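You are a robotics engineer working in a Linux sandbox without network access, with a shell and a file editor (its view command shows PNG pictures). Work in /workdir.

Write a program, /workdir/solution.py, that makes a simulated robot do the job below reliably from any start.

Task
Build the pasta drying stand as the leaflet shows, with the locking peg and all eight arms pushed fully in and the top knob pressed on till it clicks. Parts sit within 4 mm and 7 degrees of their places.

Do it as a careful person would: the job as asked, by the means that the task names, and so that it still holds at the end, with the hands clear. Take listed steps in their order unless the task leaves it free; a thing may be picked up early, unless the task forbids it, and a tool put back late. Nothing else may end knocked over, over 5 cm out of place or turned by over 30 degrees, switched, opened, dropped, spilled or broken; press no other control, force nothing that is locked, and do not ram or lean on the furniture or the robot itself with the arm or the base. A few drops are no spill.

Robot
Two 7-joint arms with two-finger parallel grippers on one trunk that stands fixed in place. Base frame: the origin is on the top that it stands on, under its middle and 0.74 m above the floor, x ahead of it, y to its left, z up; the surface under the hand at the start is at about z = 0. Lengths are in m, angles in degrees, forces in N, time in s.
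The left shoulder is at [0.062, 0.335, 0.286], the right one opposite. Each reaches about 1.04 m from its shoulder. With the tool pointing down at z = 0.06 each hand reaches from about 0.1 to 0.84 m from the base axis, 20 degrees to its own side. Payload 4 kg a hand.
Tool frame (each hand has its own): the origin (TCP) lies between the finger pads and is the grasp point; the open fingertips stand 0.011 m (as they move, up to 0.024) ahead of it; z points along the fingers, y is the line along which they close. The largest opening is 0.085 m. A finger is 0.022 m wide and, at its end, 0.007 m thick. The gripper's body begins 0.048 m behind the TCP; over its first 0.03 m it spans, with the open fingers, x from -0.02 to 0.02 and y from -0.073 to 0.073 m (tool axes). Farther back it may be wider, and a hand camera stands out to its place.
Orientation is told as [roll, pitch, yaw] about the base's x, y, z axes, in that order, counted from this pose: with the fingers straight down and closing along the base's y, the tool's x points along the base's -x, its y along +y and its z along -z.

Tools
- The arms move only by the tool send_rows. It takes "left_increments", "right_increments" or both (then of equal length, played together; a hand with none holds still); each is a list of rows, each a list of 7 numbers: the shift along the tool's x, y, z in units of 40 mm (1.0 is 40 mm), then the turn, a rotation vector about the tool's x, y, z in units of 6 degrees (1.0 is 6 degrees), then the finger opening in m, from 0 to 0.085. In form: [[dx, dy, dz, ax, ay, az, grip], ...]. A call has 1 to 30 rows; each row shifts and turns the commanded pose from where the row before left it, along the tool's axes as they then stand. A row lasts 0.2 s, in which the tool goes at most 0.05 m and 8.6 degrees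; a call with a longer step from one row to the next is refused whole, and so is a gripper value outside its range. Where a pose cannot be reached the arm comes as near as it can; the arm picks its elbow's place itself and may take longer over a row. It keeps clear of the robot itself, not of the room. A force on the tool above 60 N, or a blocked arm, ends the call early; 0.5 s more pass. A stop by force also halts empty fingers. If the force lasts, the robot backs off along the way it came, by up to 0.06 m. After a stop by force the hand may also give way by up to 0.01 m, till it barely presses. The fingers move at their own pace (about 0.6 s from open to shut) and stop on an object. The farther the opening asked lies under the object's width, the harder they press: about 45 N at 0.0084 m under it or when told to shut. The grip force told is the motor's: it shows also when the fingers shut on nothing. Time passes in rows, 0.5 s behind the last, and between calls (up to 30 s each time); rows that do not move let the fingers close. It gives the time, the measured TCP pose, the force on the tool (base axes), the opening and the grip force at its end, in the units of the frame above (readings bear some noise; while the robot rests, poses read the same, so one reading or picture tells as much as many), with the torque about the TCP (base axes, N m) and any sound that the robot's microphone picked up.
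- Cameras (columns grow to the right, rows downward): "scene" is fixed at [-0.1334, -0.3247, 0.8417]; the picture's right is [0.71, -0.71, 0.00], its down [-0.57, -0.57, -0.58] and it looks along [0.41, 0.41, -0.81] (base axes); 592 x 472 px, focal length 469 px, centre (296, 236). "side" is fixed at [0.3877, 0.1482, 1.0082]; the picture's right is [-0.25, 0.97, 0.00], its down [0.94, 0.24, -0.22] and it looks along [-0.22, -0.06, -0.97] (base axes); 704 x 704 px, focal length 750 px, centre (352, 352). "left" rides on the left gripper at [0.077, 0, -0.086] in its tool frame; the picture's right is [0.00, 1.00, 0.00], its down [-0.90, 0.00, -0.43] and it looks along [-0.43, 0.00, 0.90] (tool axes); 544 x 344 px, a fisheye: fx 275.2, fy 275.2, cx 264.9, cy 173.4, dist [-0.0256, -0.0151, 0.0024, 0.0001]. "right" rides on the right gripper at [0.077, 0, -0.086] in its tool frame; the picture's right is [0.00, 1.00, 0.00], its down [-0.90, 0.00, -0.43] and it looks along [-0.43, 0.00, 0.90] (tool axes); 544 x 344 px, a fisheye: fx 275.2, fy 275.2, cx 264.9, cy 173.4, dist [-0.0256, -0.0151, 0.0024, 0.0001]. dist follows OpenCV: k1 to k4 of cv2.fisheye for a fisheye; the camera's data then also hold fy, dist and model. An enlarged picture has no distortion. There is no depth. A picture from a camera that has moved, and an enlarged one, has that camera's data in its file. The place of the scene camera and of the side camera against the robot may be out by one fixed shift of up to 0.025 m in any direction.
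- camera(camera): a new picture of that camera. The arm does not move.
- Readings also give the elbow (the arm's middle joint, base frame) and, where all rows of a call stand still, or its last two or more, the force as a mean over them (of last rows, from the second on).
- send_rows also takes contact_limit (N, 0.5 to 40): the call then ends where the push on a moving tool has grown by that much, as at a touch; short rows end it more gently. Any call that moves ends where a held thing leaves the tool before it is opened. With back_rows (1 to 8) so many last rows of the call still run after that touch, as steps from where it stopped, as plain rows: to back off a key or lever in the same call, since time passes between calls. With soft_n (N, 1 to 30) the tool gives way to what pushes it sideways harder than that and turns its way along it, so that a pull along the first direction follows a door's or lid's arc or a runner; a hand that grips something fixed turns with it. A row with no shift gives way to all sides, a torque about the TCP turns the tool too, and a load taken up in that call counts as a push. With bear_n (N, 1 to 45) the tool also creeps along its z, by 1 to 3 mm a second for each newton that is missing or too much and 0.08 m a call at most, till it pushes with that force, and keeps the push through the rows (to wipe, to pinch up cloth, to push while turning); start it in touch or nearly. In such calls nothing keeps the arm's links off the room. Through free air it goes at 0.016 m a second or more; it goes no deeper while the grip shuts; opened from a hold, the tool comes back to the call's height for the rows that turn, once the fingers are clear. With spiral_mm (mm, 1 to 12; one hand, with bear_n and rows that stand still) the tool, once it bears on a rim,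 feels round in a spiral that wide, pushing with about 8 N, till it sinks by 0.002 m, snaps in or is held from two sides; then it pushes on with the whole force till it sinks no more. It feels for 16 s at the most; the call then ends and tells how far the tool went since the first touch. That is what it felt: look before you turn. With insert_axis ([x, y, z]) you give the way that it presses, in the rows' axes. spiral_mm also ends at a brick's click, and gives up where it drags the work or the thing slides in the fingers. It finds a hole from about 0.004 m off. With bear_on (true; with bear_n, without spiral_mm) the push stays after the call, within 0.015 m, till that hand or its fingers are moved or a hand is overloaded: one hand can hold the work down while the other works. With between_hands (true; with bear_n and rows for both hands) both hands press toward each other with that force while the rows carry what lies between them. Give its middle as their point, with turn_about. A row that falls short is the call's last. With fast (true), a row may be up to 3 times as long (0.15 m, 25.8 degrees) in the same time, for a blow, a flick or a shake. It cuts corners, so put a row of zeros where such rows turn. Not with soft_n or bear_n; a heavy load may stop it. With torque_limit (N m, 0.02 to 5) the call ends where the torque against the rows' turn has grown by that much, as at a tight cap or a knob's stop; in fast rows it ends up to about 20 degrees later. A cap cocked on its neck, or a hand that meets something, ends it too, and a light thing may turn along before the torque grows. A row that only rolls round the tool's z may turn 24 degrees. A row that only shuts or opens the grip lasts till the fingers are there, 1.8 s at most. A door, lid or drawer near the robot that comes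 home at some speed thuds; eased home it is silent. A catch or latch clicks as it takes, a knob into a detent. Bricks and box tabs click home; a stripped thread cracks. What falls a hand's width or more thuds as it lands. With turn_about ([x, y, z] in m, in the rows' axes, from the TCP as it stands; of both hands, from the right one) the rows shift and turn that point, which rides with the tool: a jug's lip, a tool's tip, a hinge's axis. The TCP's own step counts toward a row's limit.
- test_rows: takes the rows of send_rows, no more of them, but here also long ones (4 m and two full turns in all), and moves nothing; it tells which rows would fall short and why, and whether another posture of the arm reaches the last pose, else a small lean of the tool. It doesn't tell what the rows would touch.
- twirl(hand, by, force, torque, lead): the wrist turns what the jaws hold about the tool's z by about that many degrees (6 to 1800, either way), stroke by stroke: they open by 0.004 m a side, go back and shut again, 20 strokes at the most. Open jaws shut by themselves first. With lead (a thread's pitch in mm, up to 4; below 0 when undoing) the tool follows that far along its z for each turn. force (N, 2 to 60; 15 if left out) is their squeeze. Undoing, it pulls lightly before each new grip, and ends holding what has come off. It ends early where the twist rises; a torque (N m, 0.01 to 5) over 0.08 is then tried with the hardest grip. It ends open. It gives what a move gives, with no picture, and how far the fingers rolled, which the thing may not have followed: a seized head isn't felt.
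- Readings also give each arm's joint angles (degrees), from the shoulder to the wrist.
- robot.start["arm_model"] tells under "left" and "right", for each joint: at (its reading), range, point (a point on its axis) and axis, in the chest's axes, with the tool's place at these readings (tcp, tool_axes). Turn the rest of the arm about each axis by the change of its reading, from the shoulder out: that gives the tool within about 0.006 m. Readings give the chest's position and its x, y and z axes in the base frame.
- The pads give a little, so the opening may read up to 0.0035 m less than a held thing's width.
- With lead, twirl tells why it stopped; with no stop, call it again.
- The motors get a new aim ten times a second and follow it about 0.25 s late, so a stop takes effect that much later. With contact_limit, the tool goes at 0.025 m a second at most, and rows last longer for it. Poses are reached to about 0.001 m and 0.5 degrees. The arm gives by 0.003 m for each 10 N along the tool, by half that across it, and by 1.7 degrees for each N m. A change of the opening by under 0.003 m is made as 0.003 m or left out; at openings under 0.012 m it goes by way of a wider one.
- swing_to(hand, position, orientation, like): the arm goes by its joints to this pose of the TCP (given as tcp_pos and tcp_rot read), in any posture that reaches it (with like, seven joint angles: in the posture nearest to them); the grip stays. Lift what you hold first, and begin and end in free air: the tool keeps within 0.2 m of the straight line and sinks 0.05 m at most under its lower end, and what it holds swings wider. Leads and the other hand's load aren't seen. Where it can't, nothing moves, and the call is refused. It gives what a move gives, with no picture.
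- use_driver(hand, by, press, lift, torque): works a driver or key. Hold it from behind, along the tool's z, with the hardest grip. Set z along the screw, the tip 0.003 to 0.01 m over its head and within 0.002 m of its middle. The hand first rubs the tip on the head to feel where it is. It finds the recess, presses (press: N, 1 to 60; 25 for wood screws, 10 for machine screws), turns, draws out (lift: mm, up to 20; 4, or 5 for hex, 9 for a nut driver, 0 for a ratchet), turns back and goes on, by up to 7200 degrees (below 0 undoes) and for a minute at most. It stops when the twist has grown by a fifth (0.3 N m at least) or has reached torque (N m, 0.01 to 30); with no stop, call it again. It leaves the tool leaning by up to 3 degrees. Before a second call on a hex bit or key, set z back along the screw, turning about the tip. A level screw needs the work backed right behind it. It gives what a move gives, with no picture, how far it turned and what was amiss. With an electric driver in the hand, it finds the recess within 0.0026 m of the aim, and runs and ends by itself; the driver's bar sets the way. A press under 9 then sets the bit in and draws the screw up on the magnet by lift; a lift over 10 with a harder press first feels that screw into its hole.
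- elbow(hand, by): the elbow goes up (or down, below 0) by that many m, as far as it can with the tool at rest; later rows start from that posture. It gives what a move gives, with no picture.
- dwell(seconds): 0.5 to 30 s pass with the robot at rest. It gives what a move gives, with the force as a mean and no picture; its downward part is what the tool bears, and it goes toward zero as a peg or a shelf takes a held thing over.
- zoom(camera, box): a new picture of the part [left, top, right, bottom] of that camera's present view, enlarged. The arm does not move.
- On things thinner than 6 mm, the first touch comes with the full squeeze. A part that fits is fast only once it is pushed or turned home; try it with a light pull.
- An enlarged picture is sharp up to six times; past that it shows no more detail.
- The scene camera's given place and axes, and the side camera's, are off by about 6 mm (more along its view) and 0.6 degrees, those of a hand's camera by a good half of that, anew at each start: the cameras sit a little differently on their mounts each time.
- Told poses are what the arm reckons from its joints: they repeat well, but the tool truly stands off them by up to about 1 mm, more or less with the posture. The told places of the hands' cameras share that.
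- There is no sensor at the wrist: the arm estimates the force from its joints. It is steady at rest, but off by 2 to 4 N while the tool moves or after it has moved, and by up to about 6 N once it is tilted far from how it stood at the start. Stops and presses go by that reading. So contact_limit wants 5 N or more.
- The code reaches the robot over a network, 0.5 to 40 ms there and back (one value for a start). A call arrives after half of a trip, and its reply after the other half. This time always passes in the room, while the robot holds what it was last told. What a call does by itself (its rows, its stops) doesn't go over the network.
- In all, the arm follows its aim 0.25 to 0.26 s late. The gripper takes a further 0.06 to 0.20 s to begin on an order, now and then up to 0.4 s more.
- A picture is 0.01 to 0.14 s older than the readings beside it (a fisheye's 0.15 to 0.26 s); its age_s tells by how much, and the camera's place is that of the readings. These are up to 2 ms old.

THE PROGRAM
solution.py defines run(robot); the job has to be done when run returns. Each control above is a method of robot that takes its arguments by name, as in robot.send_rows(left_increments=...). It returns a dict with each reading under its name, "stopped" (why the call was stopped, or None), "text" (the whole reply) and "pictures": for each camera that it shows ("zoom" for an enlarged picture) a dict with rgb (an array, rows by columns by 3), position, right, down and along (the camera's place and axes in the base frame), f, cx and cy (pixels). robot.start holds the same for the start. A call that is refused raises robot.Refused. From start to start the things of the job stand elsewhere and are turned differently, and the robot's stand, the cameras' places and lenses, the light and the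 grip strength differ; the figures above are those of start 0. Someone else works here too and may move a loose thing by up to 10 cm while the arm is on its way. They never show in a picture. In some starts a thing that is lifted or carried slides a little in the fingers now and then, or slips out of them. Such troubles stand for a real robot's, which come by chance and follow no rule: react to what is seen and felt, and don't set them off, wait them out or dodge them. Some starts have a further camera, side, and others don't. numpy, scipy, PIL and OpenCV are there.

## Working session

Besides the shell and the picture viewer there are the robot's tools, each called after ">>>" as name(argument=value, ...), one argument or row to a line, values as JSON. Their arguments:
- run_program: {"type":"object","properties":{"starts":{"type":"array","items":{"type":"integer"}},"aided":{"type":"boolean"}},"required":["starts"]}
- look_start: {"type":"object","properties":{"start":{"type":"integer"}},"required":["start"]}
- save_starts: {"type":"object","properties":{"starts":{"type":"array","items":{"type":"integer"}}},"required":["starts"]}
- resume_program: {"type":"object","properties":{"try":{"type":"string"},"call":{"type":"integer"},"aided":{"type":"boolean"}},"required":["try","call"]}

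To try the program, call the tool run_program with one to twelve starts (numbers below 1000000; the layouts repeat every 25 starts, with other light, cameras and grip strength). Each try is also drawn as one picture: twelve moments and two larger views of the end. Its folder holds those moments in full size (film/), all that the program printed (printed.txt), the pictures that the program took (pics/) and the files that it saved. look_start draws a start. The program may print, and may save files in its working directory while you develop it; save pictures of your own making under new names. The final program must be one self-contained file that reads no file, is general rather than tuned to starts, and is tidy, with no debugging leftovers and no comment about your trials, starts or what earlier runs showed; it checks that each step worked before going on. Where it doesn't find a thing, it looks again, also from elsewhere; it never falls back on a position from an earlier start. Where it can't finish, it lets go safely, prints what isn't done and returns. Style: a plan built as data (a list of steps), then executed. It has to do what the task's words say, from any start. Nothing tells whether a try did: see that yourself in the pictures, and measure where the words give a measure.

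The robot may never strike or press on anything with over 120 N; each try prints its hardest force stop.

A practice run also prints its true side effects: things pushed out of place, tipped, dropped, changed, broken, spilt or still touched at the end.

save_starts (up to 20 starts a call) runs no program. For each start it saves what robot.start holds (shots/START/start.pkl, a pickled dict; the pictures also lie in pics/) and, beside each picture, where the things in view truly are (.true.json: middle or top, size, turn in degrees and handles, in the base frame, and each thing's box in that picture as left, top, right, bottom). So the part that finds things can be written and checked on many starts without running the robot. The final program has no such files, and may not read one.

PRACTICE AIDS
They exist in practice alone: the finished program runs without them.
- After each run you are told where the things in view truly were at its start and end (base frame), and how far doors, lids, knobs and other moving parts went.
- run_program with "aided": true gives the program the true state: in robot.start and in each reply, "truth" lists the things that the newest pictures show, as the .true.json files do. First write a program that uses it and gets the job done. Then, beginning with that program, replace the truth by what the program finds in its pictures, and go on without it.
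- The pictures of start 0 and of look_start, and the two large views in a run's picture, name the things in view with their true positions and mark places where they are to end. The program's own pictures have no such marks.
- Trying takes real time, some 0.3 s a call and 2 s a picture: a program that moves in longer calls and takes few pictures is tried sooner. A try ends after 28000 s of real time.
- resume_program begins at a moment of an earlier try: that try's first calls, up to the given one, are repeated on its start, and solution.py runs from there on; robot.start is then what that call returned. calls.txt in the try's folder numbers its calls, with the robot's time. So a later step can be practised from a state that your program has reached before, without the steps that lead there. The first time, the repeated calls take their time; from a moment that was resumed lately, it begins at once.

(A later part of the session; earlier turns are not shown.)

```bash
cd /workdir && cat src/c_z_parts.py src/d_chain.py src/e_view.py
```

```text
# ---------------------------------------------------------------- the parts
# A part's z runs up from the end that goes in first; x is square to its faces.

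GREEN, WHITE, BEECH, WALNUT, RED, BLUE = range(6)


def up(height):
    return shift(z=height * MM)


def sideways(yaw, distance, height):
    """A frame whose z points outward, level, at a distance from the axis (mm)."""
    return turn("z", yaw) @ shift(distance * MM, 0, height * MM) @ turn("y", 90)


def lying(height, middle, roll=0, slope=0):
    """A part on its side, its axis at a height (mm) and its point at `middle` (mm) over the origin."""
    return up(height) @ turn("y", 90 - slope) @ up(-middle) @ turn("z", roll)


def turns(count):
    return [turn("z", 360 * k / count) for k in range(count)]


@dataclass
class Grip:
    """The pads close round the point at `height` on the axis, with the grasp point `back` behind it.

    The part is `width` thick there and the fingers open by `spare` more (all mm). A lean of 0 comes
    from the part's top, one of 90 from its side; the first lean is the best.
    """

    height: float
    back: float
    width: float
    spare: float
    leans: tuple
    yaws: tuple = (0,)

    @property
    def opening(self):
        return (self.width + self.spare) * MM

    def holds(self):
        """Each way to take this grip, as the part's pose in the tool's frame, with what speaks against it."""
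        return [(inverse(turn("z", yaw) @ up(self.height) @ turn("y", lean) @ DOWN @ up(-self.back)),
                 abs(lean - self.leans[0]) / 60) for lean in self.leans for yaw in self.yaws]


@dataclass(eq=False)
class Kind:
    """A sort of thing: its shape, its ways to rest on the table, its grips and the turns that leave it alike."""

    name: str
    shape: Shape
    rests: list = field(default_factory=lambda: [np.eye(4)])
    grips: tuple = ()
    alike: list = field(default_factory=lambda: turns(1))


CUP = shift(-0.052, -0.040)
UPRIGHT = (0, -15, 15, -30, 30, -45, 45)
ASLANT = (45, -45, 60, -60, 75, 90, 135)
ACROSS = (90, 80, 100, 70, 110, 60, 120, 50)

BASE = Kind("marble base", Shape(
    Block((150, 150, 21), WHITE, up(3), bevel=3), Block((18, 18, 44), WHITE, up(24), bevel=0.8),
    Turned([(9.3, 24), (9.3, 47), (8.3, 48)], BEECH, CUP), Mouth(10.8, CUP @ up(48)), Mouth(8.6, sideways(0, 9, 53))))
WAND = Kind(
    "noodle wand", Shape(Turned([(5, 0), (5, 79)], WALNUT), Turned([(7.2, 79), (7.2, 109), (5.6, 112)], BLUE)),
    [lying(5.9, 56, slope=1.6), up(6)],
    (Grip(96, 10, 14.4, 18, UPRIGHT), Grip(90, 22, 14.4, 14, ASLANT)), turns(24))
TALL_POST = Kind(
    "tall post", Shape(Block((38, 38, 125), BEECH), Block((16, 16, 48), BEECH, up(125)),
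                       *(Mouth(9.4, sideways(yaw, 19, 29)) for yaw in (0, 180))),
    [np.eye(4), lying(19, 80), lying(19, 80, roll=90)],
    (Grip(149, 6, 16, 20, UPRIGHT, (0, 90)), Grip(85, 14, 38, 20, ASLANT, (0, 90))), turns(2))
SHORT_POST = Kind(
    "short post", Shape(Block((34, 34, 46), BEECH), Block((16, 16, 27), BEECH, up(46) @ turn("z", 45)),
                        Turned([(5, 73), (5, 84.8), (3.8, 86)], BEECH)),
    [np.eye(4), lying(17, 35)],
    (Grip(34, 12, 34, 18, UPRIGHT), Grip(28, 15, 34, 18, ASLANT)), turns(4))
HUB = Kind(
    "hub", Shape(Block((58, 58, 28), WALNUT), Mouth(17, up(28), square=True), Mouth(17, DOWN, square=True),
                 *(Mouth(10.4, sideways(yaw, 29, 14)) for yaw in (0, 90, 180, 270))),
    [np.eye(4), lying(29, 14)],
    (Grip(18, 10, 58, 20, UPRIGHT), Grip(16, 10, 58, 10, UPRIGHT + ASLANT)),
    turns(4) + [pose @ up(28) @ DOWN for pose in turns(4)])
KNOB = Kind(
    "top knob", Shape(Turned([(14.2, 0), (14.2, 20), (6, 28)], RED)),
    [np.eye(4), lying(14.2, 12), up(28) @ DOWN],
    (Grip(13, 14, 28.4, 18, (0,)), Grip(13, 18, 28.4, 12, UPRIGHT + ASLANT)), turns(24))
ARM = Kind(
    "drying arm", Shape(Turned([(3.5, 0), (5, 1.6), (5, 129)], BEECH),
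                        Turned([(5, 129), (7.2, 132.6), (7.2, 138), (4.3, 141)], RED)),
    [lying(6.1, 70.5, slope=0.9), lying(20.5, 70.5)],
    tuple(Grip(72, back, 10, 9, ACROSS) for back in (16, 20, 22)), turns(24))
PEG = Kind(
    "locking peg", Shape(Turned([(2.7, 0), (4, 1.5), (4, 25)], WALNUT), Turned([(4.8, 25), (4.8, 92)], WALNUT),
                         Turned([(4.8, 92), (8.3, 97), (8.3, 102), (6, 104)], WALNUT)),
    [lying(6.2, 52, slope=2.4), lying(20.5, 52)],
    tuple(Grip(56, back, 9.6, 9, ACROSS) for back in (16, 20, 22)), turns(24))
WAND_BLOCK = Kind("wand's block", Shape(Block((48, 48, 30), WALNUT)))
RACK = Kind("rack", Shape(
    Block((86, 290, 6), WALNUT), *(Block((8, 290, 10), WALNUT, shift(x, 0, 0.006)) for x in (-0.025, 0.025))))
LEAFLET = Kind("leaflet", Shape(Block((3, 420, 297), WHITE, shift(-0.063) @ turn("y", 25))))

# What stands on the table besides the base, in the order in which it is sought. Things that
# stand together at first form a group, each with its pose in it.
GROUPS = [
    [(LEAFLET, np.eye(4))],
    [(RACK, np.eye(4)), (PEG, shift(y=-0.128) @ turn("z", 180) @ lying(20.5, 52)),
     *((ARM, shift(y=0.032 * k - 0.096) @ turn("z", 180) @ lying(20.5, 70.5)) for k in range(8))],
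    [(WAND_BLOCK, np.eye(4)), (WAND, up(6))],
    *([(kind, np.eye(4))] for kind in (TALL_POST, KNOB, SHORT_POST, HUB, HUB))]


# ---------------------------------------------------------------- the plan

@dataclass(eq=False)
class Step:
    """Fits a part of a kind at `seat` on the part of an earlier step, by pushing it `depth` mm along its axis."""

    name: str
    kind: Kind
    host: str
    seat: np.ndarray
    depth: float
    clicks: bool = False

    @property
    def level(self):
        return abs(self.seat[2, 2]) < 0.5


PLAN = [
    Step("wand", WAND, "base", CUP @ up(24), 24),
    Step("tall post", TALL_POST, "base", up(24), 44),
    Step("locking peg", PEG, "tall post", sideways(0, -6, 29), 25),
    Step("lower hub", HUB, "tall post", up(125), 48),
    *(Step(f"lower arm {k + 1}", ARM, "lower hub", sideways(90 * k, 8.5, 14), 20.5) for k in range(4)),
    Step("short post", SHORT_POST, "tall post", up(153), 20),
    Step("upper hub", HUB, "short post", up(46) @ turn("z", 45), 27),
    *(Step(f"upper arm {k + 1}", ARM, "upper hub", sideways(90 * k, 8.5, 14), 20.5) for k in range(4)),
    Step("top knob", KNOB, "short post", up(74), 12, clicks=True)]


# ---------------------------------------------------------------- arm kinematics

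class Chain:
    """One arm's joints. Postures are in degrees; solved ones have the elbow on top."""

    def __init__(self, model, chest):
        self.at = np.array(model["at"])
        self.range = np.array(model["range"])
        self.points = carry(chest, model["point"])
        self.axes = unit(np.array(model["axis"]) @ chest[:3, :3].T)
        self.tool = chest @ frame(model["tcp"], np.array(model["tool_axes"]).T)

    def forward(self, posture):
        """The tool's pose, and a point and the axis of each joint."""
        rotation, offset = np.eye(3), np.zeros(3)
        points, axes = np.empty((7, 3)), np.empty((7, 3))
        for k, angle in enumerate(np.radians(posture - self.at)):
            points[k], axes[k] = rotation @ self.points[k] + offset, rotation @ self.axes[k]
            rotation = rotation @ cv2.Rodrigues(self.axes[k] * angle)[0]
            offset = points[k] - rotation @ self.points[k]
        return frame(offset, rotation) @ self.tool, points, axes

    def solve(self, pose):
        """The posture for a tool pose, or None where the arm cannot stretch so far."""
        wrist = carry(pose, (0, 0, -0.31)) - self.points[1]
        if not 0.15 < np.linalg.norm(wrist) < 0.725:
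            return None
        azimuth = np.degrees(np.arctan2(wrist[1], wrist[0]))
        posture = np.array([azimuth * self.axes[0, 2], 30, 0, 90, 0, 60, 0.0])
        tool, _, axes = self.forward(posture)
        posture[6] = np.degrees(np.arctan2(np.cross(tool[:3, 1], pose[:3, 1]) @ axes[6], tool[:3, 1] @ pose[:3, 1]))
        free = [0, 1, 3, 4, 5, 6]
        for _ in range(25):
            tool, points, axes = self.forward(posture)
            error = np.r_[pose[:3, 3] - tool[:3, 3], 0.3 * cv2.Rodrigues(pose[:3, :3] @ tool[:3, :3].T)[0].ravel()]
            if np.abs(error).max() < 1e-4:
                return wrap(posture)
            jacobian = np.c_[np.cross(axes, tool[:3, 3] - points), 0.3 * axes][free]
            step = np.degrees(np.linalg.solve(jacobian @ jacobian.T + 1e-5 * np.eye(6), jacobian @ error))
            posture[free] += step * min(1, 30 / np.abs(step).max())
        return None

    def margin(self, posture):
        """Degrees left to the nearest joint limit, or to a straight elbow or wrist."""
        if posture is None:
            return -90.0
        room = np.minimum(posture - self.range[:, 0], self.range[:, 1] - posture)
        return min(room[:6].min(), posture[3] - 20, posture[5] - 10)


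# ---------------------------------------------------------------- pictures

# A colour, the middle of its tones (see View.tones) in one kind of light, and their deviations.
SWATCHES = (
    (GREEN, -0.21, -0.39, 4.3, 0.05, 0.08, 0.45), (GREEN, -0.20, -0.31, 4.8, 0.05, 0.08, 0.25),
    (GREEN, -0.11, -0.20, 5.2, 0.06, 0.07, 0.18),
    (WHITE, 0.04, -0.22, 4.7, 0.07, 0.11, 0.42), (WHITE, 0.03, -0.08, 5.4, 0.05, 0.08, 0.20),
    (BEECH, 0.33, -0.75, 3.9, 0.11, 0.12, 0.35), (BEECH, 0.29, -0.57, 4.6, 0.08, 0.10, 0.31),
    (BEECH, 0.16, -0.38, 5.2, 0.07, 0.09, 0.20),
    (WALNUT, 0.55, -0.30, 3.1, 0.20, 0.16, 0.25), (WALNUT, 0.62, -0.52, 4.0, 0.11, 0.14, 0.46),
    (WALNUT, 0.35, -0.27, 4.8, 0.12, 0.11, 0.32),
    (RED, 1.07, -0.38, 4.3, 0.19, 0.12, 0.47), (RED, 1.46, -0.56, 4.0, 0.15, 0.11, 0.30),
    (BLUE, -0.60, 0.30, 3.9, 0.14, 0.12, 0.44), (BLUE, -0.26, 0.16, 4.6, 0.08, 0.14, 0.51))


class View:
    """A picture with its camera's pose, and the boxes of the robot that stand in the way."""

    def __init__(self, picture, pose, cover):
        self.rgb, self.pose, self.cover = picture["rgb"], pose, cover
        self.focal = np.array([picture["f"], picture.get("fy") or picture["f"]])
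        self.centre = np.array([picture["cx"], picture["cy"]])
        self.size = np.array(self.rgb.shape[1::-1])
        self.fisheye = picture["dist"] if picture.get("model") == "fisheye" else None

    @property
    def eye(self):
        return self.pose[:3, 3]

    def project(self, points, pose=None):
        pose = self.pose if pose is None else pose
        local = (points - pose[:3, 3]) @ pose[:3, :3]
        if self.fisheye is None:
            return local[..., :2] / np.maximum(local[..., 2:], 1e-4) * self.focal + self.centre
        aside = np.hypot(local[..., :1], local[..., 1:2]) + 1e-9
        angle = np.arctan2(aside, local[..., 2:])
        bent = angle * np.polyval([*self.fisheye[::-1], 1], np.minimum(angle, 1.4) ** 2)
        return local[..., :2] * bent / aside * self.focal + self.centre

    def within(self, pixels, border=2):
        return ((pixels > border) & (pixels < self.size - border)).all(-1)

    def sees(self, points, cover=Boxes()):
        return self.within(self.project(points), 5) & ~(self.cover + cover).crossed(points, self.eye).any(0)

    def tones(self):
        """Per pixel, on a log scale: red over green, blue over green, and brightness."""
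        logs = np.log(cv2.GaussianBlur(self.rgb.astype(np.float32), (0, 0), 0.8) + 12)
        return np.dstack([logs[..., 0] - logs[..., 1], logs[..., 2] - logs[..., 1], logs.mean(2)])

    def colours(self):
        """Per pixel, how likely each colour is, and a last layer that is zero where the robot is in the way."""
        odds = np.zeros((*self.tones.shape[:2], BLUE + 1), np.float32)
        for colour, *blob in SWATCHES:
            distance = (((self.tones - blob[:3]) / blob[3:]) ** 2).sum(2)
            odds[..., colour] += (1 + distance / 8) ** -5.5 / np.prod(blob[3:])
        free = np.ones(odds.shape[:2], np.float32)
        for corners in self.cover.corners():
            points = ((corners[:, None] + corners) / 2).reshape(-1, 3)
            points = points[unit(points - self.eye) @ self.pose[:3, 2] > 0.25]
            if len(points) > 2:
                cv2.fillConvexPoly(free, cv2.convexHull(self.project(points).astype(np.int32)), 0)
        return np.dstack([odds / (odds.sum(2, keepdims=True) + 0.01), np.ones_like(free)]) * free[..., None]

    def edges_across(self, pixels, normals, reach):
        """The strongest edges along each normal: how far off they lie (pixels) and how sure they are."""
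        steps = np.arange(-reach - 2, reach + 3)
        profiles = 0
        for aside in (-3, -1, 1, 3):
            spots = pixels[:, None] + normals[:, None] * steps[:, None] + aside * normals[:, None, ::-1] * (1, -1)
            profiles += cv2.remap(self.tones, (spots - 0.5).astype(np.float32), None, cv2.INTER_LINEAR,
                                  borderMode=cv2.BORDER_REPLICATE) * (0.25, 0.25, 0.15)
        slopes = np.linalg.norm(profiles[:, 2:] - profiles[:, :-2], axis=2) / 2
        before, here, after = slopes[:, :-2], slopes[:, 1:-1], slopes[:, 2:]
        places = steps[2:-2] + (after - before) / (2 * np.maximum(2 * here - before - after, 1e-9))
        sureness = np.where((here >= before) & (here > after), here ** 2 / (here ** 2 + 0.035 ** 2), 0)
        best = np.argsort(-sureness, axis=1)[:, :4 + reach // 10]
        return np.take_along_axis(np.clip(places, -999, 999), best, 1), np.take_along_axis(sureness, best, 1)


# ---------------------------------------------------------------- finding a shape by its colours

class Survey:
    """Several views laid over each other on level planes above the table."""

    CELL, BORDER = 0.0025, 0.26

    def __init__(self, views, low, high):
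        self.views, self.low, self.layers = views, np.array(low), {}
        xs, ys = (np.arange(a - self.BORDER, b + self.BORDER, self.CELL) for a, b in zip(low, high))
        self.grid = np.dstack(np.meshgrid(xs, ys, indexing="ij"))
        self.size = np.array(self.grid.shape[:2]) - 2 * round(self.BORDER / self.CELL)

    def layer(self, height):
        key = round(height / 0.003)
        if key not in self.layers:
            points = np.dstack([self.grid, np.full(self.grid.shape[:2], key * 0.003)])
            total = 0
            for view in self.views:
                spots = (view.project(points) - 0.5).astype(np.float32)
                total += np.array([cv2.remap(plane, spots, None, cv2.INTER_LINEAR) for plane in cv2.split(view.colours)])
            self.layers[key] = total[:-1] / (total[-1] + 0.4)
        return self.layers[key]

    def scores(self, shape, rest):
        """For each cell: the best colour contrast across the shape's flanks, and the yaw that gives it."""
        inside, outside, colours = shape.flanks(rest)
        best, yaws = np.zeros(self.size, np.float32), np.zeros(self.size)
        reach = np.linalg.norm(inside[:, :2], axis=1).max()
        for yaw in np.arange(0, 360, np.clip(np.degrees(0.004 / reach), 2.5, 15)):
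            total = np.zeros(self.size, np.float32)
            for points, add in ((inside, np.add), (outside, np.subtract)):
                cells = np.round((carry(turn("z", yaw), points)[:, :2] + self.BORDER) / self.CELL).astype(int)
                for (i, j), height, colour in zip(cells, points[:, 2], colours):
                    add(total, self.layer(height)[colour, i:i + self.size[0], j:j + self.size[1]], out=total)
            yaws[total > best] = yaw
            best = np.maximum(best, total)
        return best / len(inside), yaws

    def likeness(self, shape, pose, cover):
        """From 0 to 1: how well each of the shape's colours fills its outline in the views, and ends there."""
        inside, outside, colours = shape.flanks(pose)
        boxes, fills, spills = shape.boxes.at(pose), [], []
        for view in self.views:
            clear = view.sees(outside, cover) & ~boxes.crossed(2 * outside - view.eye, view.eye).any(0)
            others = np.array([shape.solids[k][0].colour for k in shape.owners])[:, None] != colours
            shown = view.sees(inside, cover) & ~(boxes.crossed(inside, view.eye) & others).any(0)
            for points, use, values in ((inside, shown, fills), (outside, clear, spills)):
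                columns, rows = view.project(points[use]).astype(int).T
                values += zip(colours[use], view.colours[rows, columns, colours[use]])
        if not fills or not spills:
            return 0.0
        seen, shares = np.array(fills).T
        fill = [shares[seen == colour].sum() / ((seen == colour).sum() + 0.3 * (colours == colour).sum())
                for colour in set(colours)]
        return np.prod(fill) ** (1 / len(fill)) * (1 - np.array(spills)[:, 1].mean()) ** 2

    def candidates(self, shape, rests, taken):
        """The likeliest poses, with their likeness, that do not overlap the boxes taken by other things."""
        found = []
        for rest in rests:
            scores, yaws = self.scores(shape, rest)
            peaks = np.argwhere((scores > 0.05) & (scores == cv2.dilate(scores, np.ones((7, 7)))))
            poses = (standing(*self.low + self.CELL * peak, yaws[tuple(peak)]) @ rest
                     for peak in peaks[np.argsort(-scores[tuple(peaks.T)])])
            free = (pose for pose in poses if shape.boxes.at(pose).gap(taken) > -0.005)
            found += [(self.likeness(shape, pose, taken), pose) for pose in itertools.islice(free, 25)]
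        return sorted(found, key=lambda entry: -entry[0])


# ---------------------------------------------------------------- measuring a pose by edges

def adjoint(pose):
    """Turns a twist in the pose's frame into the same motion in the outer frame."""
    rotation = pose[:3, :3]
    return np.block([[rotation, np.cross(pose[:3, 3], rotation.T).T], [np.zeros((3, 3)), rotation]])


def spread(millimetres, degrees, pose=np.eye(4), about=None):
    """A covariance of the pose's twist, from deviations along and round the axes of the frame `about`."""
    factor = np.diag(np.r_[np.ones(3) * millimetres * MM, np.radians(np.ones(3) * degrees)])
    if about is not None:
        factor = adjoint(inverse(pose) @ about) @ factor
    return factor @ factor.T


@dataclass
class Match:
    """A twist from the guessed pose, its covariance, the share of edges that agree, and how many were in view."""

    twist: np.ndarray
    covariance: np.ndarray
    support: float
    count: int


def match(view, shape, pose, prior, cover=Boxes()):
    """Fits the shape's edges to the picture, from many starts drawn round the guessed pose."""
    stiffness = np.linalg.inv(prior)
    twists = np.random.default_rng(0).normal(size=(60, 6)) @ np.linalg.cholesky(prior).T
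    twist = twists[0] = np.zeros(6)
    for first in (True, False, False):
        now = pose @ from_twist(twist)
        points, along = shape.edges(carry(inverse(now), view.eye))
        seen = view.sees(carry(now, points), cover)
        if seen.sum() < 8:
            return Match(np.zeros(6), prior, 0.0, 0)
        points, along = points[seen], along[seen]
        pixels = view.project(carry(now, points))
        rates = np.stack([view.project(carry(now, points + step)) - pixels for step in np.eye(3) * 1e-5], 1) / 1e-5
        normals = unit(np.einsum("ni,nij->nj", along, rates))[:, ::-1] * (1, -1)
        pulls = np.einsum("nij,nj->ni", rates, normals)
        jacobian = np.c_[pulls, np.cross(points, pulls)]
        fine = np.hypot(0.8, 0.15 * MM * np.linalg.norm(pulls, axis=1))
        coarse = np.sqrt(np.einsum("ni,ij,nj->n", jacobian, prior, jacobian)) if first else 3 * fine
        places, sureness = view.edges_across(pixels, normals, int(min(3 * coarse.max() + 4, 150)))
        places += (jacobian @ twist)[:, None]
        for share in np.geomspace(0.4, 0.02, 16):
            width = np.maximum(fine, share * coarse)
            misses = places - (twists @ jacobian.T)[..., None]
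            weights = sureness * np.exp(-0.5 * (misses / width[:, None]) ** 2)
            agreement = weights.sum(2)
            targets = (weights * places).sum(2) / (agreement + 1e-9)
            trust = agreement / (agreement + 0.1) / width ** 2 * 0.25
            information = (jacobian.T * trust[:, None]) @ jacobian + stiffness
            twists = np.linalg.solve(information, ((trust * targets) @ jacobian)[..., None])[..., 0]
        merit = 0.25 * np.log(agreement + 0.1).sum(1) - 0.5 * np.einsum("si,ij,sj->s", twists, stiffness, twists)
        best = merit.argmax()
        twist, twists = twists[best], twists[best][None]
    return Match(twist, np.linalg.inv(information[best]), np.minimum(agreement[best], 1).mean(), len(points))


def jitter(view, pose):
    """What the arm's own small errors add to a measured pose."""
    return spread(0.3, 0.06, pose, view.pose)


def measure(views, shape, pose, prior, cover=Boxes()):
    """The pose after all the views, its covariance, and the share of edges that agreed."""
    supports, counts = [], []
    for view in views:
        wider = prior + jitter(view, pose)
        found = match(view, shape, pose, wider, cover)
        gain = prior @ np.linalg.inv(wider)
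        pose, prior = pose @ from_twist(gain @ found.twist), prior - gain @ (wider - found.covariance) @ gain.T
        supports.append(found.support)
        counts.append(found.count)
    return pose, prior, np.dot(supports, counts) / (sum(counts) + 5)
```

```bash
cd /workdir && cat src/f_arm.py src/g_cell.py
```

```text
# ---------------------------------------------------------------- one arm

WIDE = 0.085


def straight(start, goal, step=0.03, degrees=7.0):
    """Evenly spaced poses from after the start up to the goal."""
    twist = to_twist(inverse(start) @ goal)
    distance, angle = apart(start, goal)
    count = max(1, int(np.ceil(max(distance / step, angle / degrees))))
    return [start @ from_twist(twist * k / count) for k in range(1, count + 1)]


def rows_along(start, poses, opening):
    twists = [to_twist(inverse(a) @ b) for a, b in zip([start] + poses, poses)]
    return [[*(twist[:3] / 0.04).tolist(), *(np.degrees(twist[3:]) / 6).tolist(), opening] for twist in twists]


class Arm:
    """Moves one hand and takes pictures with its camera."""

    def __init__(self, robot, name, readings):
        self.robot, self.name, self.readings = robot, name, readings
        chest = frame(robot.start["chest position"], np.array(robot.start["chest axes"]).T)
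        self.chain = Chain(robot.start["arm_model"][name], chest)
        self.opening = WIDE
        picture = robot.start["pictures"][name]
        axes = Rotation.from_matrix(np.c_[picture["right"], picture["down"], picture["along"]]).as_matrix()
        self.mount = inverse(self.pose) @ frame(picture["position"], axes)
        self.lens = View(picture, self.mount, Boxes())
        x, y, _ = self.chain.points[0] / MM
        self.column = Boxes.spanning((x - 48, x + 48, y - 50, y + 50, 0, 335))

    def read(self, what):
        return self.readings[f"{self.name}_{what}"]

    @property
    def pose(self):
        angles = Rotation.from_euler("xyz", self.read("tcp_rot"), degrees=True)
        return frame(self.read("tcp_pos"), angles.as_matrix()) @ DOWN

    @property
    def posture(self):
        return np.array(self.read("joint angles"), float)

    def links(self, posture):
        """The upper arm and the forearm."""
        _, points, _ = self.chain.forward(posture)
        return Boxes.beam(points[1], points[3], 0.05) + Boxes.beam(points[3], points[5], 0.045)

    @property
    def twisted(self):
        """Whether the elbow has wandered far from its place on top."""
        return abs(self.posture[2]) > 40

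    def outline(self, pose=None):
        """The whole arm, as it stands or at a pose."""
        posture = self.posture if pose is None else self.chain.solve(pose)
        return (jaws(WIDE) + WRIST).at(self.pose if pose is None else pose) + self.links(posture) + self.column

    def room(self, pose, hand, obstacles):
        """The clearance at a pose, with more asked for the arm than for the hand; -1 if it is out of reach."""
        posture = self.chain.solve(pose)
        if self.chain.margin(posture) < 3:
            return -1.0
        hand, wrist, links = hand.at(pose), WRIST.at(pose), self.links(posture)
        return min(hand.gap(obstacles), (wrist + links).gap(obstacles) - 0.006,
                   (hand + wrist).gap(self.column + links[:1]) - 0.012)

    def strain(self, pose):
        """What speaks against a pose for the joints' sake."""
        posture = self.chain.solve(pose)
        return max(0, 22 - self.chain.margin(posture)) / 8 + max(0, abs(posture[6]) - 160) / 25

    def follow(self, poses, **options):
        """Goes through the poses; tells why the robot stopped, if it did."""
        rows = rows_along(self.pose, poses, self.opening)
        for first in range(0, len(rows), 30):
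            reply = self.robot.send_rows(**{f"{self.name}_increments": rows[first:first + 30]}, **options)
            self.readings.update(reply)
            if reply["stopped"]:
                return reply["stopped"]
        return None

    def swing(self, goal):
        """Goes to a pose high above the table by the joints, and so gets the elbow back on top."""
        posture = self.chain.solve(goal)
        if self.chain.margin(posture) < 3:
            return
        angles = Rotation.from_matrix((goal @ DOWN)[:3, :3]).as_euler("xyz", degrees=True)
        with contextlib.suppress(self.robot.Refused):
            self.readings.update(self.robot.swing_to(
                hand=self.name, position=goal[:3, 3].tolist(), orientation=angles.tolist(),
                like=np.clip(posture, -170, 170).tolist()))

    def sweep(self, start, goal, step):
        """Poses along which the joints turn evenly, so that the wrist never winds up."""
        first, last = self.chain.solve(start), self.chain.solve(goal)
        if first is None or last is None:
            return None
        first[6] = self.posture[6] + wrap(first[6] - self.posture[6])
        change = np.abs(last - first)
        count = int(max(change.max() / 7, (change[0] + change[6]) / 7, apart(start, goal)[0] / step)) + 1
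        between = [self.chain.forward(first + (last - first) * k / count)[0] for k in range(1, count)]
        stops = [start, *between, goal]
        return [pose for a, b in zip(stops, stops[1:]) for pose in straight(a, b, 1.3 * step, 8)]


# ---------------------------------------------------------------- the table as known, and moving over it

FIXTURES = Boxes.spanning(
    (-400, 1200, -1200, 1200, -100, 0),       # the table
    (-150, 50, -50, 50, 0, 110),              # the foot of the camera mast
    (-150, 20, -30, 30, 0, 900),              # the mast
    (-400, 1200, -1200, -570, 0, 300))        # the right end of the table, where other work stands
UNEXPLORED = Boxes.spanning((-100, 800, -600, 600, 0, 180), (470, 800, -600, 600, 0, 280))
HIGH = 0.36
PARKED = {"left": pointing_down((0.25, 0.52, HIGH), -90), "right": pointing_down((0.28, -0.45, HIGH), 90)}


@dataclass(eq=False)
class Thing:
    """A thing on the table. `lost` says that it is no longer at its pose; `step` is the one it was fitted in."""

    kind: Kind
    pose: np.ndarray
    lost: bool = False
    step: Step = None

    @property
    def boxes(self):
        return self.kind.shape.boxes.at(self.pose)

    @property
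    def middle(self):
        return carry(self.pose, self.kind.shape.middle)


@dataclass(eq=False)
class Grasp:
    """An arm's way to hold a thing: `hold` is the thing's pose in the tool's frame."""

    arm: Arm
    thing: Thing
    grip: Grip
    hold: np.ndarray

    @property
    def load(self):
        return self.thing.kind.shape.boxes.at(self.hold)


def together(things):
    """The things as one shape, in the frame of the first."""
    return Shape(members=[(thing.kind.shape, inverse(things[0].pose) @ thing.pose) for thing in things])


def raised(pose, height):
    return shift(z=max(0.0, height - pose[2, 3])) @ pose


def tilt(pose):
    """Degrees by which a tool leans from pointing straight down."""
    return np.degrees(np.arccos(np.clip(-pose[2, 2], -1, 1)))


class Cell:
    """Keeps track of the things and moves the arms clear of them."""

    def __init__(self, robot):
        self.robot, self.readings = robot, dict(robot.start)
        self.arms = [Arm(robot, name, self.readings) for name in HANDS]
        self.things, self.held, self.unexplored = [], None, UNEXPLORED

    def other(self, arm):
        return self.arms[arm is self.arms[0]]

    def boxes(self, *without):
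        """The boxes of the things whose places are known."""
        without += (self.held.thing,) if self.held else ()
        return sum((thing.boxes for thing in self.things if not thing.lost and thing not in without), Boxes())

    def obstacles(self, arm, *without):
        return FIXTURES + self.unexplored + self.boxes(*without) + self.other(arm).outline(PARKED[self.other(arm).name])

    def load(self, arm):
        return self.held.load if self.held and self.held.arm is arm else Boxes()

    def hand(self, arm):
        """The fingers as they stand, with what they hold."""
        return jaws(round(max(arm.opening, arm.read("opening")), 3)) + self.load(arm)

    def route(self, arm, goal):
        """The lowest way to the goal that keeps well clear, or else the clearest."""
        start, hand, obstacles = arm.pose, self.hand(arm), self.obstacles(arm)
        step = 0.02 if self.held else 0.035
        first, last = (arm.room(pose, hand, obstacles) for pose in (start, goal))
        best, most = None, -0.012
        for height in (0, *np.arange(min(start[2, 3], goal[2, 3]) + 0.04, 0.56, 0.04)):
            ends = raised(start, height), raised(goal, height)
            across = arm.sweep(*ends, step)
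            if across is None:
                continue
            path = [*straight(start, ends[0], step), *across, *straight(ends[1], goal, step)]
            spare = 0.0
            for k, pose in enumerate(path):
                wanted = min(0.02, first + 0.15 * apart(start, pose)[0], last + 0.15 * apart(pose, goal)[0])
                room = arm.room(pose, hand, obstacles)
                spare = min(spare, room - wanted if room > min(first, last, 0.003) - 0.001 else -1)
                if spare <= most:
                    break
            if spare > most:
                best, most = path, spare
            if most > -0.003:
                break
        if best is None:
            raise Trouble(f"the {arm.name} arm has no clear way")
        return best

    def move(self, arm, poses, **options):
        """Follows the poses; tells whether a touch, as asked for in the options, ended the move."""
        stopped = arm.follow(poses, **options)
        if self.held and self.held.arm is arm:
            self.held.thing.pose = arm.pose @ self.held.hold
            if arm.read("opening") < 0.6 * self.held.grip.width * MM or "left the tool" in (stopped or ""):
                thing, self.held = self.held.thing, None
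                thing.lost, thing.step = True, None
                raise Trouble(f"the {thing.kind.name} slipped out of the fingers")
        if stopped and not options:
            raise Trouble(f"the {arm.name} arm was stopped: {stopped}")
        return bool(stopped)

    def travel(self, arm, goal):
        """Takes an arm to a pose in free air, with the other arm out of the way."""
        other = self.other(arm)
        if apart(other.pose, PARKED[other.name])[0] > 0.02:
            self.go(other, PARKED[other.name])
        self.go(arm, goal)

    def go(self, arm, goal):
        if arm.twisted and not (self.held and self.held.arm is arm) and apart(arm.pose, goal)[0] > 0.15:
            self.move(arm, straight(arm.pose, raised(arm.pose, HIGH)))
            arm.swing(raised(goal, HIGH))
        self.move(arm, self.route(arm, goal) + [goal])
        distance, angle = apart(arm.pose, goal)
        if distance > 0.006 or angle > 3:
            raise Trouble(f"the {arm.name} arm fell short by {distance / MM:.0f} mm")

    def steer(self, arm, start, goal, stages=3):
        """Goes straight to the goal in stages, each of which makes up for the error left by the one before."""
        for pose in straight(start, goal, apart(start, goal)[0] / stages + 1e-6):
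            self.move(arm, straight(arm.pose, pose, 0.008) + [pose])
        distance, angle = apart(arm.pose, goal)
        if distance > 0.002 or angle > 1.5:
            raise Trouble(f"the {arm.name} arm fell short by {distance / MM:.0f} mm")

    def open(self, arm, opening):
        if opening != arm.opening:
            arm.opening = opening
            self.move(arm, [arm.pose] * 4)

    # ------------------------------------------------------------ looking

    def view(self, arm, picture):
        cover = jaws(round(arm.read("opening"), 3)).at(arm.pose) + arm.links(arm.posture) + arm.column
        return View(picture, arm.pose @ arm.mount, cover + self.other(arm).outline())

    def wide(self, arm):
        return self.view(arm, self.robot.camera(camera=arm.name)["pictures"][arm.name])

    def zoom(self, arm, point, radius):
        """A list with an enlarged view of a ball round the point, or empty if that is out of the picture."""
        lens, camera = arm.lens, arm.pose @ arm.mount
        pixel = lens.project(point, camera)
        half = np.clip(lens.focal[0] * np.arctan(radius / np.linalg.norm(point - camera[:3, 3])), 45, 171)
        if not lens.within(pixel, -0.6 * half):
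            return []
        pixel = np.clip(pixel, half, lens.size - half)
        box = [int(value) for value in (*(pixel - half), *(pixel + half))]
        return [self.view(arm, self.robot.zoom(camera=arm.name, box=box)["pictures"]["zoom"])]

    def vantages(self, arm, thing, focus, attitudes):
        """Poses in the given attitudes from which the arm sees the thing round the focus, the best first."""
        hand, obstacles, others, rated = self.hand(arm), self.obstacles(arm), self.boxes(thing), []
        for attitude, x, y, z in itertools.product(attitudes, (0, 0.04), (0, -0.03, 0.03), (0.08, 0.11, 0.15, 0.2, 0.26)):
            pose = frame(focus, attitude[:3, :3]) @ shift(-x, -y, -z)
            if arm.room(pose, hand, obstacles) < 0.015:
                continue
            camera = pose @ arm.mount
            points = carry(thing.pose, thing.kind.shape.edges(carry(inverse(thing.pose), camera[:3, 3]))[0])
            seen = arm.lens.within(arm.lens.project(points, camera), 15) \
                & ~(others + hand.at(pose) + arm.column).crossed(points, camera[:3, 3]).any(0)
            worth = np.exp(-np.linalg.norm(points[seen] - focus, axis=1) / 0.04).sum()
            rated.append((worth / (z + 0.15 + abs(y)), pose))
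        return [pose for worth, pose in sorted(rated, key=lambda entry: -entry[0]) if worth > 0]
```

```bash
cd /workdir && cat src/h_scout.py dev/hooks.py dev/base.py dev/mk.sh
```

```text
# ---------------------------------------------------------------- finding and measuring the things

STATIONS = [
    ("right", (0.30, -0.36), 90), ("right", (0.44, -0.20), 180), ("right", (0.32, -0.06), -90),
    ("left", (0.28, 0.40), -90), ("left", (0.44, 0.30), 180), ("left", (0.30, 0.16), 90)]
MORE_STATIONS = [
    ("left", (0.24, 0.10), 30), ("left", (0.50, 0.20), 120), ("left", (0.42, 0.46), -45),
    ("right", (0.50, -0.30), -60), ("right", (0.22, -0.10), 0), ("right", (0.30, 0.10), -120)]
SEARCHED = (-0.04, -0.58), (0.68, 0.56)
LIKELY, AGREED = 0.15, 0.4
ALL_ROUND = [pointing_down((0, 0, 0), yaw, pitch) for yaw in range(0, 360, 60) for pitch in (0, 25)]


def level_about(point):
    return frame(point)


class Scout(Cell):
    """Finds the things with the hand cameras and keeps their poses true."""

    def __init__(self, robot):
        super().__init__(robot)
        self.stand = {}

    def tour(self, stations):
        """Wide views from high stations, each with its arm and the tool's pose."""
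        shots = []
        for name, place, yaw in stations:
            arm = self.arms[HANDS.index(name)]
            self.open(arm, WIDE)
            try:
                self.travel(arm, pointing_down((*place, HIGH), yaw, 5))
            except Trouble as trouble:
                print(f"looking from elsewhere: {trouble}")
            shots.append((self.wide(arm), arm, arm.pose))
        return shots

    @staticmethod
    def survey(shots):
        for view, arm, tool in shots:
            view.pose = tool @ arm.mount
        return Survey([view for view, _, _ in shots], *SEARCHED)

    def explore(self):
        """Finds the base, calibrates both cameras on it, and finds everything else."""
        for arm in self.arms:
            self.move(arm, straight(arm.pose, raised(arm.pose, HIGH)))
        for arm in self.arms:
            arm.swing(PARKED[arm.name])
        shots, sought = [], [[(BASE, np.eye(4))]] + GROUPS
        for stations in (STATIONS, MORE_STATIONS):
            shots += self.tour(stations)
            if not self.stand and self.find(sought[0], self.survey(shots)):
                self.stand["base"], sought = self.things[0], GROUPS
                for arm in self.arms[::-1]:
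                    self.calibrate(arm)
            if self.stand:
                survey = self.survey(shots)
                sought = [group for group in sought if not self.find(group, survey)]
            if not sought:
                self.unexplored = Boxes()
                return
        raise Trouble("not found: " + ", ".join(group[-1][0].name for group in sought))

    def find(self, group, survey):
        """Adds a group's things where the survey, and then a closer look, show them."""
        shape = Shape(members=[(kind.shape, pose) for kind, pose in group])
        candidates = [pose for likeness, pose in survey.candidates(shape, [np.eye(4)], self.boxes()) if likeness > LIKELY]
        if group[0][0] is LEAFLET:
            ahead = [pose for pose in candidates if pose[0, 3] > 0.35 and abs(heading(pose)) < 45]
            fits = [measure(survey.views, shape, pose, spread((8, 20, 0.1), (0.1, 0.1, 3))) for pose in ahead[:12]]
            self.things += [Thing(LEAFLET, max(fits, key=lambda fit: fit[2])[0])] if fits else []
            return bool(fits)
        for pose in distinct(candidates, shape)[:4]:
            whole = Thing(Kind(group[0][0].name, shape), pose)
            if self.confirm(whole, spread((6, 6, 1), (0.3, 0.3, 5))):
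                self.things += [Thing(kind, whole.pose @ inner) for kind, inner in group]
                return True
        return False

    def calibrate(self, arm):
        """Learns how the camera sits on the hand, from the base seen in many attitudes."""
        base, hand, obstacles = self.stand["base"], self.hand(arm), self.obstacles(arm)
        poses = []
        for k, yaw in enumerate(range(0, 360, 45)):
            choices = [raised(pointing_down(base.middle, yaw, pitch) @ shift(z=-0.2), HIGH * (k % 2))
                       for pitch in ((0, 15, -15), (-15, 0, 15), (25, 10, -10))[k % 3]]
            poses += [pose for pose in choices if arm.room(pose, hand, obstacles) > 0.012][:1]
        poses.sort(key=lambda pose: arm.chain.solve(pose)[6])
        doubt, used = block_diag(spread((4, 4, 0.2), (0.05, 0.05, 2)), spread(3.5, 0.5)), 0
        for pose in poses[::1 if arm.posture[6] < 0 else -1]:
            with contextlib.suppress(Trouble):
                self.travel(arm, pose)
            for view in self.zoom(arm, base.middle, 0.115):
                effect = np.c_[np.eye(6), -adjoint(inverse(base.pose) @ view.pose)]
                wider = effect @ doubt @ effect.T + jitter(view, base.pose)
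                found = match(view, BASE.shape, base.pose, wider)
                if found.support > AGREED:
                    gain = doubt @ effect.T @ np.linalg.inv(wider)
                    change, doubt = gain @ found.twist, doubt - gain @ (wider - found.covariance) @ gain.T
                    base.pose, arm.mount = base.pose @ from_twist(change[:6]), arm.mount @ from_twist(change[6:])
                    used += 1
        if used < 3:
            raise Trouble(f"the {arm.name} camera could not be calibrated")

    def refine(self, thing, views, prior):
        """Corrects a thing's pose if the views show it near there; tells whether they do."""
        cover = self.boxes(thing) + (self.held.load.at(self.held.arm.pose) if self.held and self.held.thing is not thing
                                     else Boxes())
        pose, _, support = measure(views, thing.kind.shape, thing.pose, prior, cover)
        if support > AGREED:
            thing.pose = pose
        return support > AGREED

    def close_ups(self, arm, thing):
        return self.zoom(arm, thing.middle, thing.kind.shape.radius + 0.012)

    def approach(self, thing, attitudes=ALL_ROUND, arms=None):
        """Takes the nearer arm to where it sees the thing well, and gives that arm."""
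        for arm in arms or sorted(self.arms, key=lambda arm: np.linalg.norm(arm.chain.points[1] - thing.middle)):
            for pose in self.vantages(arm, thing, thing.middle, attitudes)[:2]:
                with contextlib.suppress(Trouble):
                    self.travel(arm, pose)
                    return arm
        raise Trouble(f"no camera can get a view of the {thing.kind.name}")

    def confirm(self, thing, prior):
        """Looks closely at where a thing is supposed to be."""
        try:
            arm = self.approach(thing)
        except Trouble:
            return False
        return self.refine(thing, self.close_ups(arm, thing), prior)


def distinct(poses, shape):
    """The poses without those that put the shape nearly where an earlier one does."""
    kept = []
    for pose in poses:
        if all(np.linalg.norm(carry(pose, shape.middle) - carry(other, shape.middle)) > 0.012
               or apart(pose, other)[1] > 20 for other in kept):
            kept.append(pose)
    return kept


# ================= development hooks
import pickle,time as _time,traceback
np.set_printoptions(precision=2,suppress=True,linewidth=200)
_KN={'marble base':'marble base','tall post':'tall post','short post':'short post','square hub':'hub','top knob':'top knob','noodle wand':'noodle wand','drying arm':'drying arm','locking peg':'locking peg'}
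_LOG=open('log.txt','w'); _S=dict(n=0,truth=[],t=0,cell=None,m=0)
def log(*a): print('[%d %.0fs]'%(_S['n'],_S['t']),*a,file=_LOG,flush=True)
class _Robot:
    def __init__(s,r): s._r=r; s.start=r.start; s.Refused=r.Refused; s._rec=open('replies.pkl','wb'); pickle.dump(s._slim(r.start),s._rec)
    def _slim(s,d):
        d=dict(d); d['pictures']={k:dict(p,rgb=cv2.imencode('.png',p['rgb'])[1]) for k,p in (d.get('pictures') or {}).items()}; return d
    def __getattr__(s,name):
        def call(**kw):
            _S['n']+=1
            try: r=getattr(s._r,name)(**kw)
            except s.Refused as e: log('REFUSED',name,e); pickle.dump((name,kw,str(e)),s._rec); raise
            pickle.dump((name,kw,s._slim(r)),s._rec); s._rec.flush()
            _S['t']=r.get('time_s',_S['t'])
            if r.get('truth'): _S['truth']=r['truth']
            extra=[x for x in r['text'].split('\n') if x.strip() and not x.startswith(('left_','right_','chest','time_s','left joints','right joints'))] if name not in('zoom','camera') else []
            h='left' if 'left_increments' in kw or kw.get('hand')=='left' else 'right'
            if extra or name=='swing_to' or 'contact_limit' in kw or 'bear_n' in kw: log('   ',name,h,{k:v for k,v in kw.items() if k in('contact_limit','bear_n')},r.get(h+'_tcp_pos'),'F',r.get(h+'_wrist_force'),'op',r.get(h+'_opening'),' '.join(extra)[:260])
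            return r
        return call
_measure=measure
def measure(views,shape,pose,prior,cover=Boxes()):
    out=_measure(views,shape,pose,prior,cover); d=to_twist(inverse(pose)@out[0]); c=carry(out[0],shape.middle)
    name=next((k.name for k in globals().values() if isinstance(k,Kind) and k.shape is shape),'group%d'%len(shape.solids))
    tr=[t for t in _S['truth'] if _KN.get(t['name'])==name]; e=''
    if tr: t=min(tr,key=lambda t:np.linalg.norm(c-t['centre'])); e='err %s tilt %s'%(((c-t['centre'])*1e3).round(1),t['tilt'])
    log('  measure',name,len(views),'sup %.2f'%out[2],'d',(d[:3]*1e3).round(1),np.degrees(d[3:]).round(1),'sd',(np.sqrt(np.diag(out[1])[:3])*1e3).round(1),e)
    return out
def _trace(cls,name,show=lambda s,a,r:''):
    f=getattr(cls,name,None)
    if f is None: return
    def g(s,*a,**k):
        t=_time.process_time(); _S['cell']=s
        try: r=f(s,*a,**k)
        except Trouble as e: log(name,'TROUBLE',e); raise
        log(name,show(s,a,r),'cpu %.1f'%(_time.process_time()-t)); return r
    setattr(cls,name,g)
_trace(Scout,'calibrate',lambda s,a,r:(a[0].name,(lambda m:(m[:3]*1e3,np.degrees(m[3:])))(to_twist(inverse(a[0].lens.pose)@a[0].mount)),s.stand['base'].pose[:3,3]*1e3,round(heading(s.stand['base'].pose),1)))
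_trace(Scout,'find',lambda s,a,r:(a[0][-1][0].name,r,s.things[-1].middle*1e3 if r else '',round(heading(s.things[-1].pose)) if r else ''))
if 'Builder' in globals():
    _trace(Builder,'choose',lambda s,a,r:r and (r[0].arm.name,r[0].thing.kind.name,r[0].thing.middle*1e3,'grip',r[0].thing.kind.grips.index(r[0].grip),'tilt %.0f'%tilt(r[1]),'yaw %.0f'%heading(r[1]@DOWN)))
    for _n in('carry_out','fetch','insert','release','set_down','relocate','press','review'): _trace(Builder,_n,lambda s,a,r:(getattr(a[0],'name','') if a else '',r if isinstance(r,(bool,np.bool_)) else ''))
    _trace(Builder,'offset',lambda s,a,r:(a[0].name,r[:3,3]*1e3,round(np.degrees(np.arccos(min(1,abs(r[2,2])))),1)))
_run=globals().get('run')
def run(robot):
    t=_time.time()
    try: (_run or (lambda r:Scout(r).explore()))(_Robot(robot))
    except BaseException: log(traceback.format_exc()); print(traceback.format_exc()[-600:])
    print('calls',_S['n'],'real %.0f cpu %.0f'%(_time.time()-t,_time.process_time()))
import sys,pickle,glob,time,os; sys.path.insert(0,'/workdir/dev')
for _f in sorted(glob.glob('/workdir/src/*.py')): exec(compile(open(_f).read(),_f,'exec'))
from m import sheet
np.set_printoptions(precision=2,suppress=True,linewidth=170)
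KN={'marble base':BASE,'tall post':TALL_POST,'short post':SHORT_POST,'square hub':HUB,'top knob':KNOB,'noodle wand':WAND,'drying arm':ARM,'locking peg':PEG}
def true_pose(t):
    k=KN[t['name']]; x,y,z=t['centre']
    if k in(ARM,PEG): return standing(x,y,t['yaw'])@lying(20.5,70.5 if k is ARM else 52)
    return standing(x,y,t['yaw'],.006 if k is WAND else 0)
def survey(s):
    out,tr=pickle.load(open(glob.glob(f'/workdir/runs/015_start{s}/survey.pkl')[0],'rb')); V=[]
    for o in out:
        cov=Boxes(o['cover'],o['halves'])+Boxes(o['cover2'],o['halves2']); own=0 if o['hand']=='left' else len(o['cover'])
        cov=cov[[i for i in range(len(cov.halves)) if i not in range(own+7,own+12)]]
        v=View(o['pic'],o['tool']@o['mount'],cov); v.tag=o['tag']; v.hand=o['hand']; v.tool=o['tool']; v.mount=o['mount']; V.append(v)
    return V,[(KN[t['name']],true_pose(t)) for t in tr if t['name'] in KN]
STARTS=(2,3,4,7,26,30,31,34)
def draw(v,items,scale=1,col=(255,255,0)):
    im=cv2.resize(v.rgb[:,:,::-1],None,fx=scale,fy=scale,interpolation=cv2.INTER_CUBIC)
    for sh,p in items:
        pts=carry(p,sh.edges(carry(inverse(p),v.eye))[0]); pts=pts[~v.cover.crossed(pts,v.eye).any(0)]
        for u in v.project(pts):
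            if np.abs(u).max()<2000: cv2.circle(im,tuple(((u*scale-.5)*16).astype(int).tolist()),14,col,-1,cv2.LINE_AA,4)
    return im
cd /workdir; if [ "$1" = final ]; then cat src/*.py > solution.py; else cat src/*.py dev/hooks.py $1 > solution.py; fi; python3 -c "exec(open('/workdir/solution.py').read().replace(\"open('log.txt','w')\",'None'))"; wc -l solution.py
```

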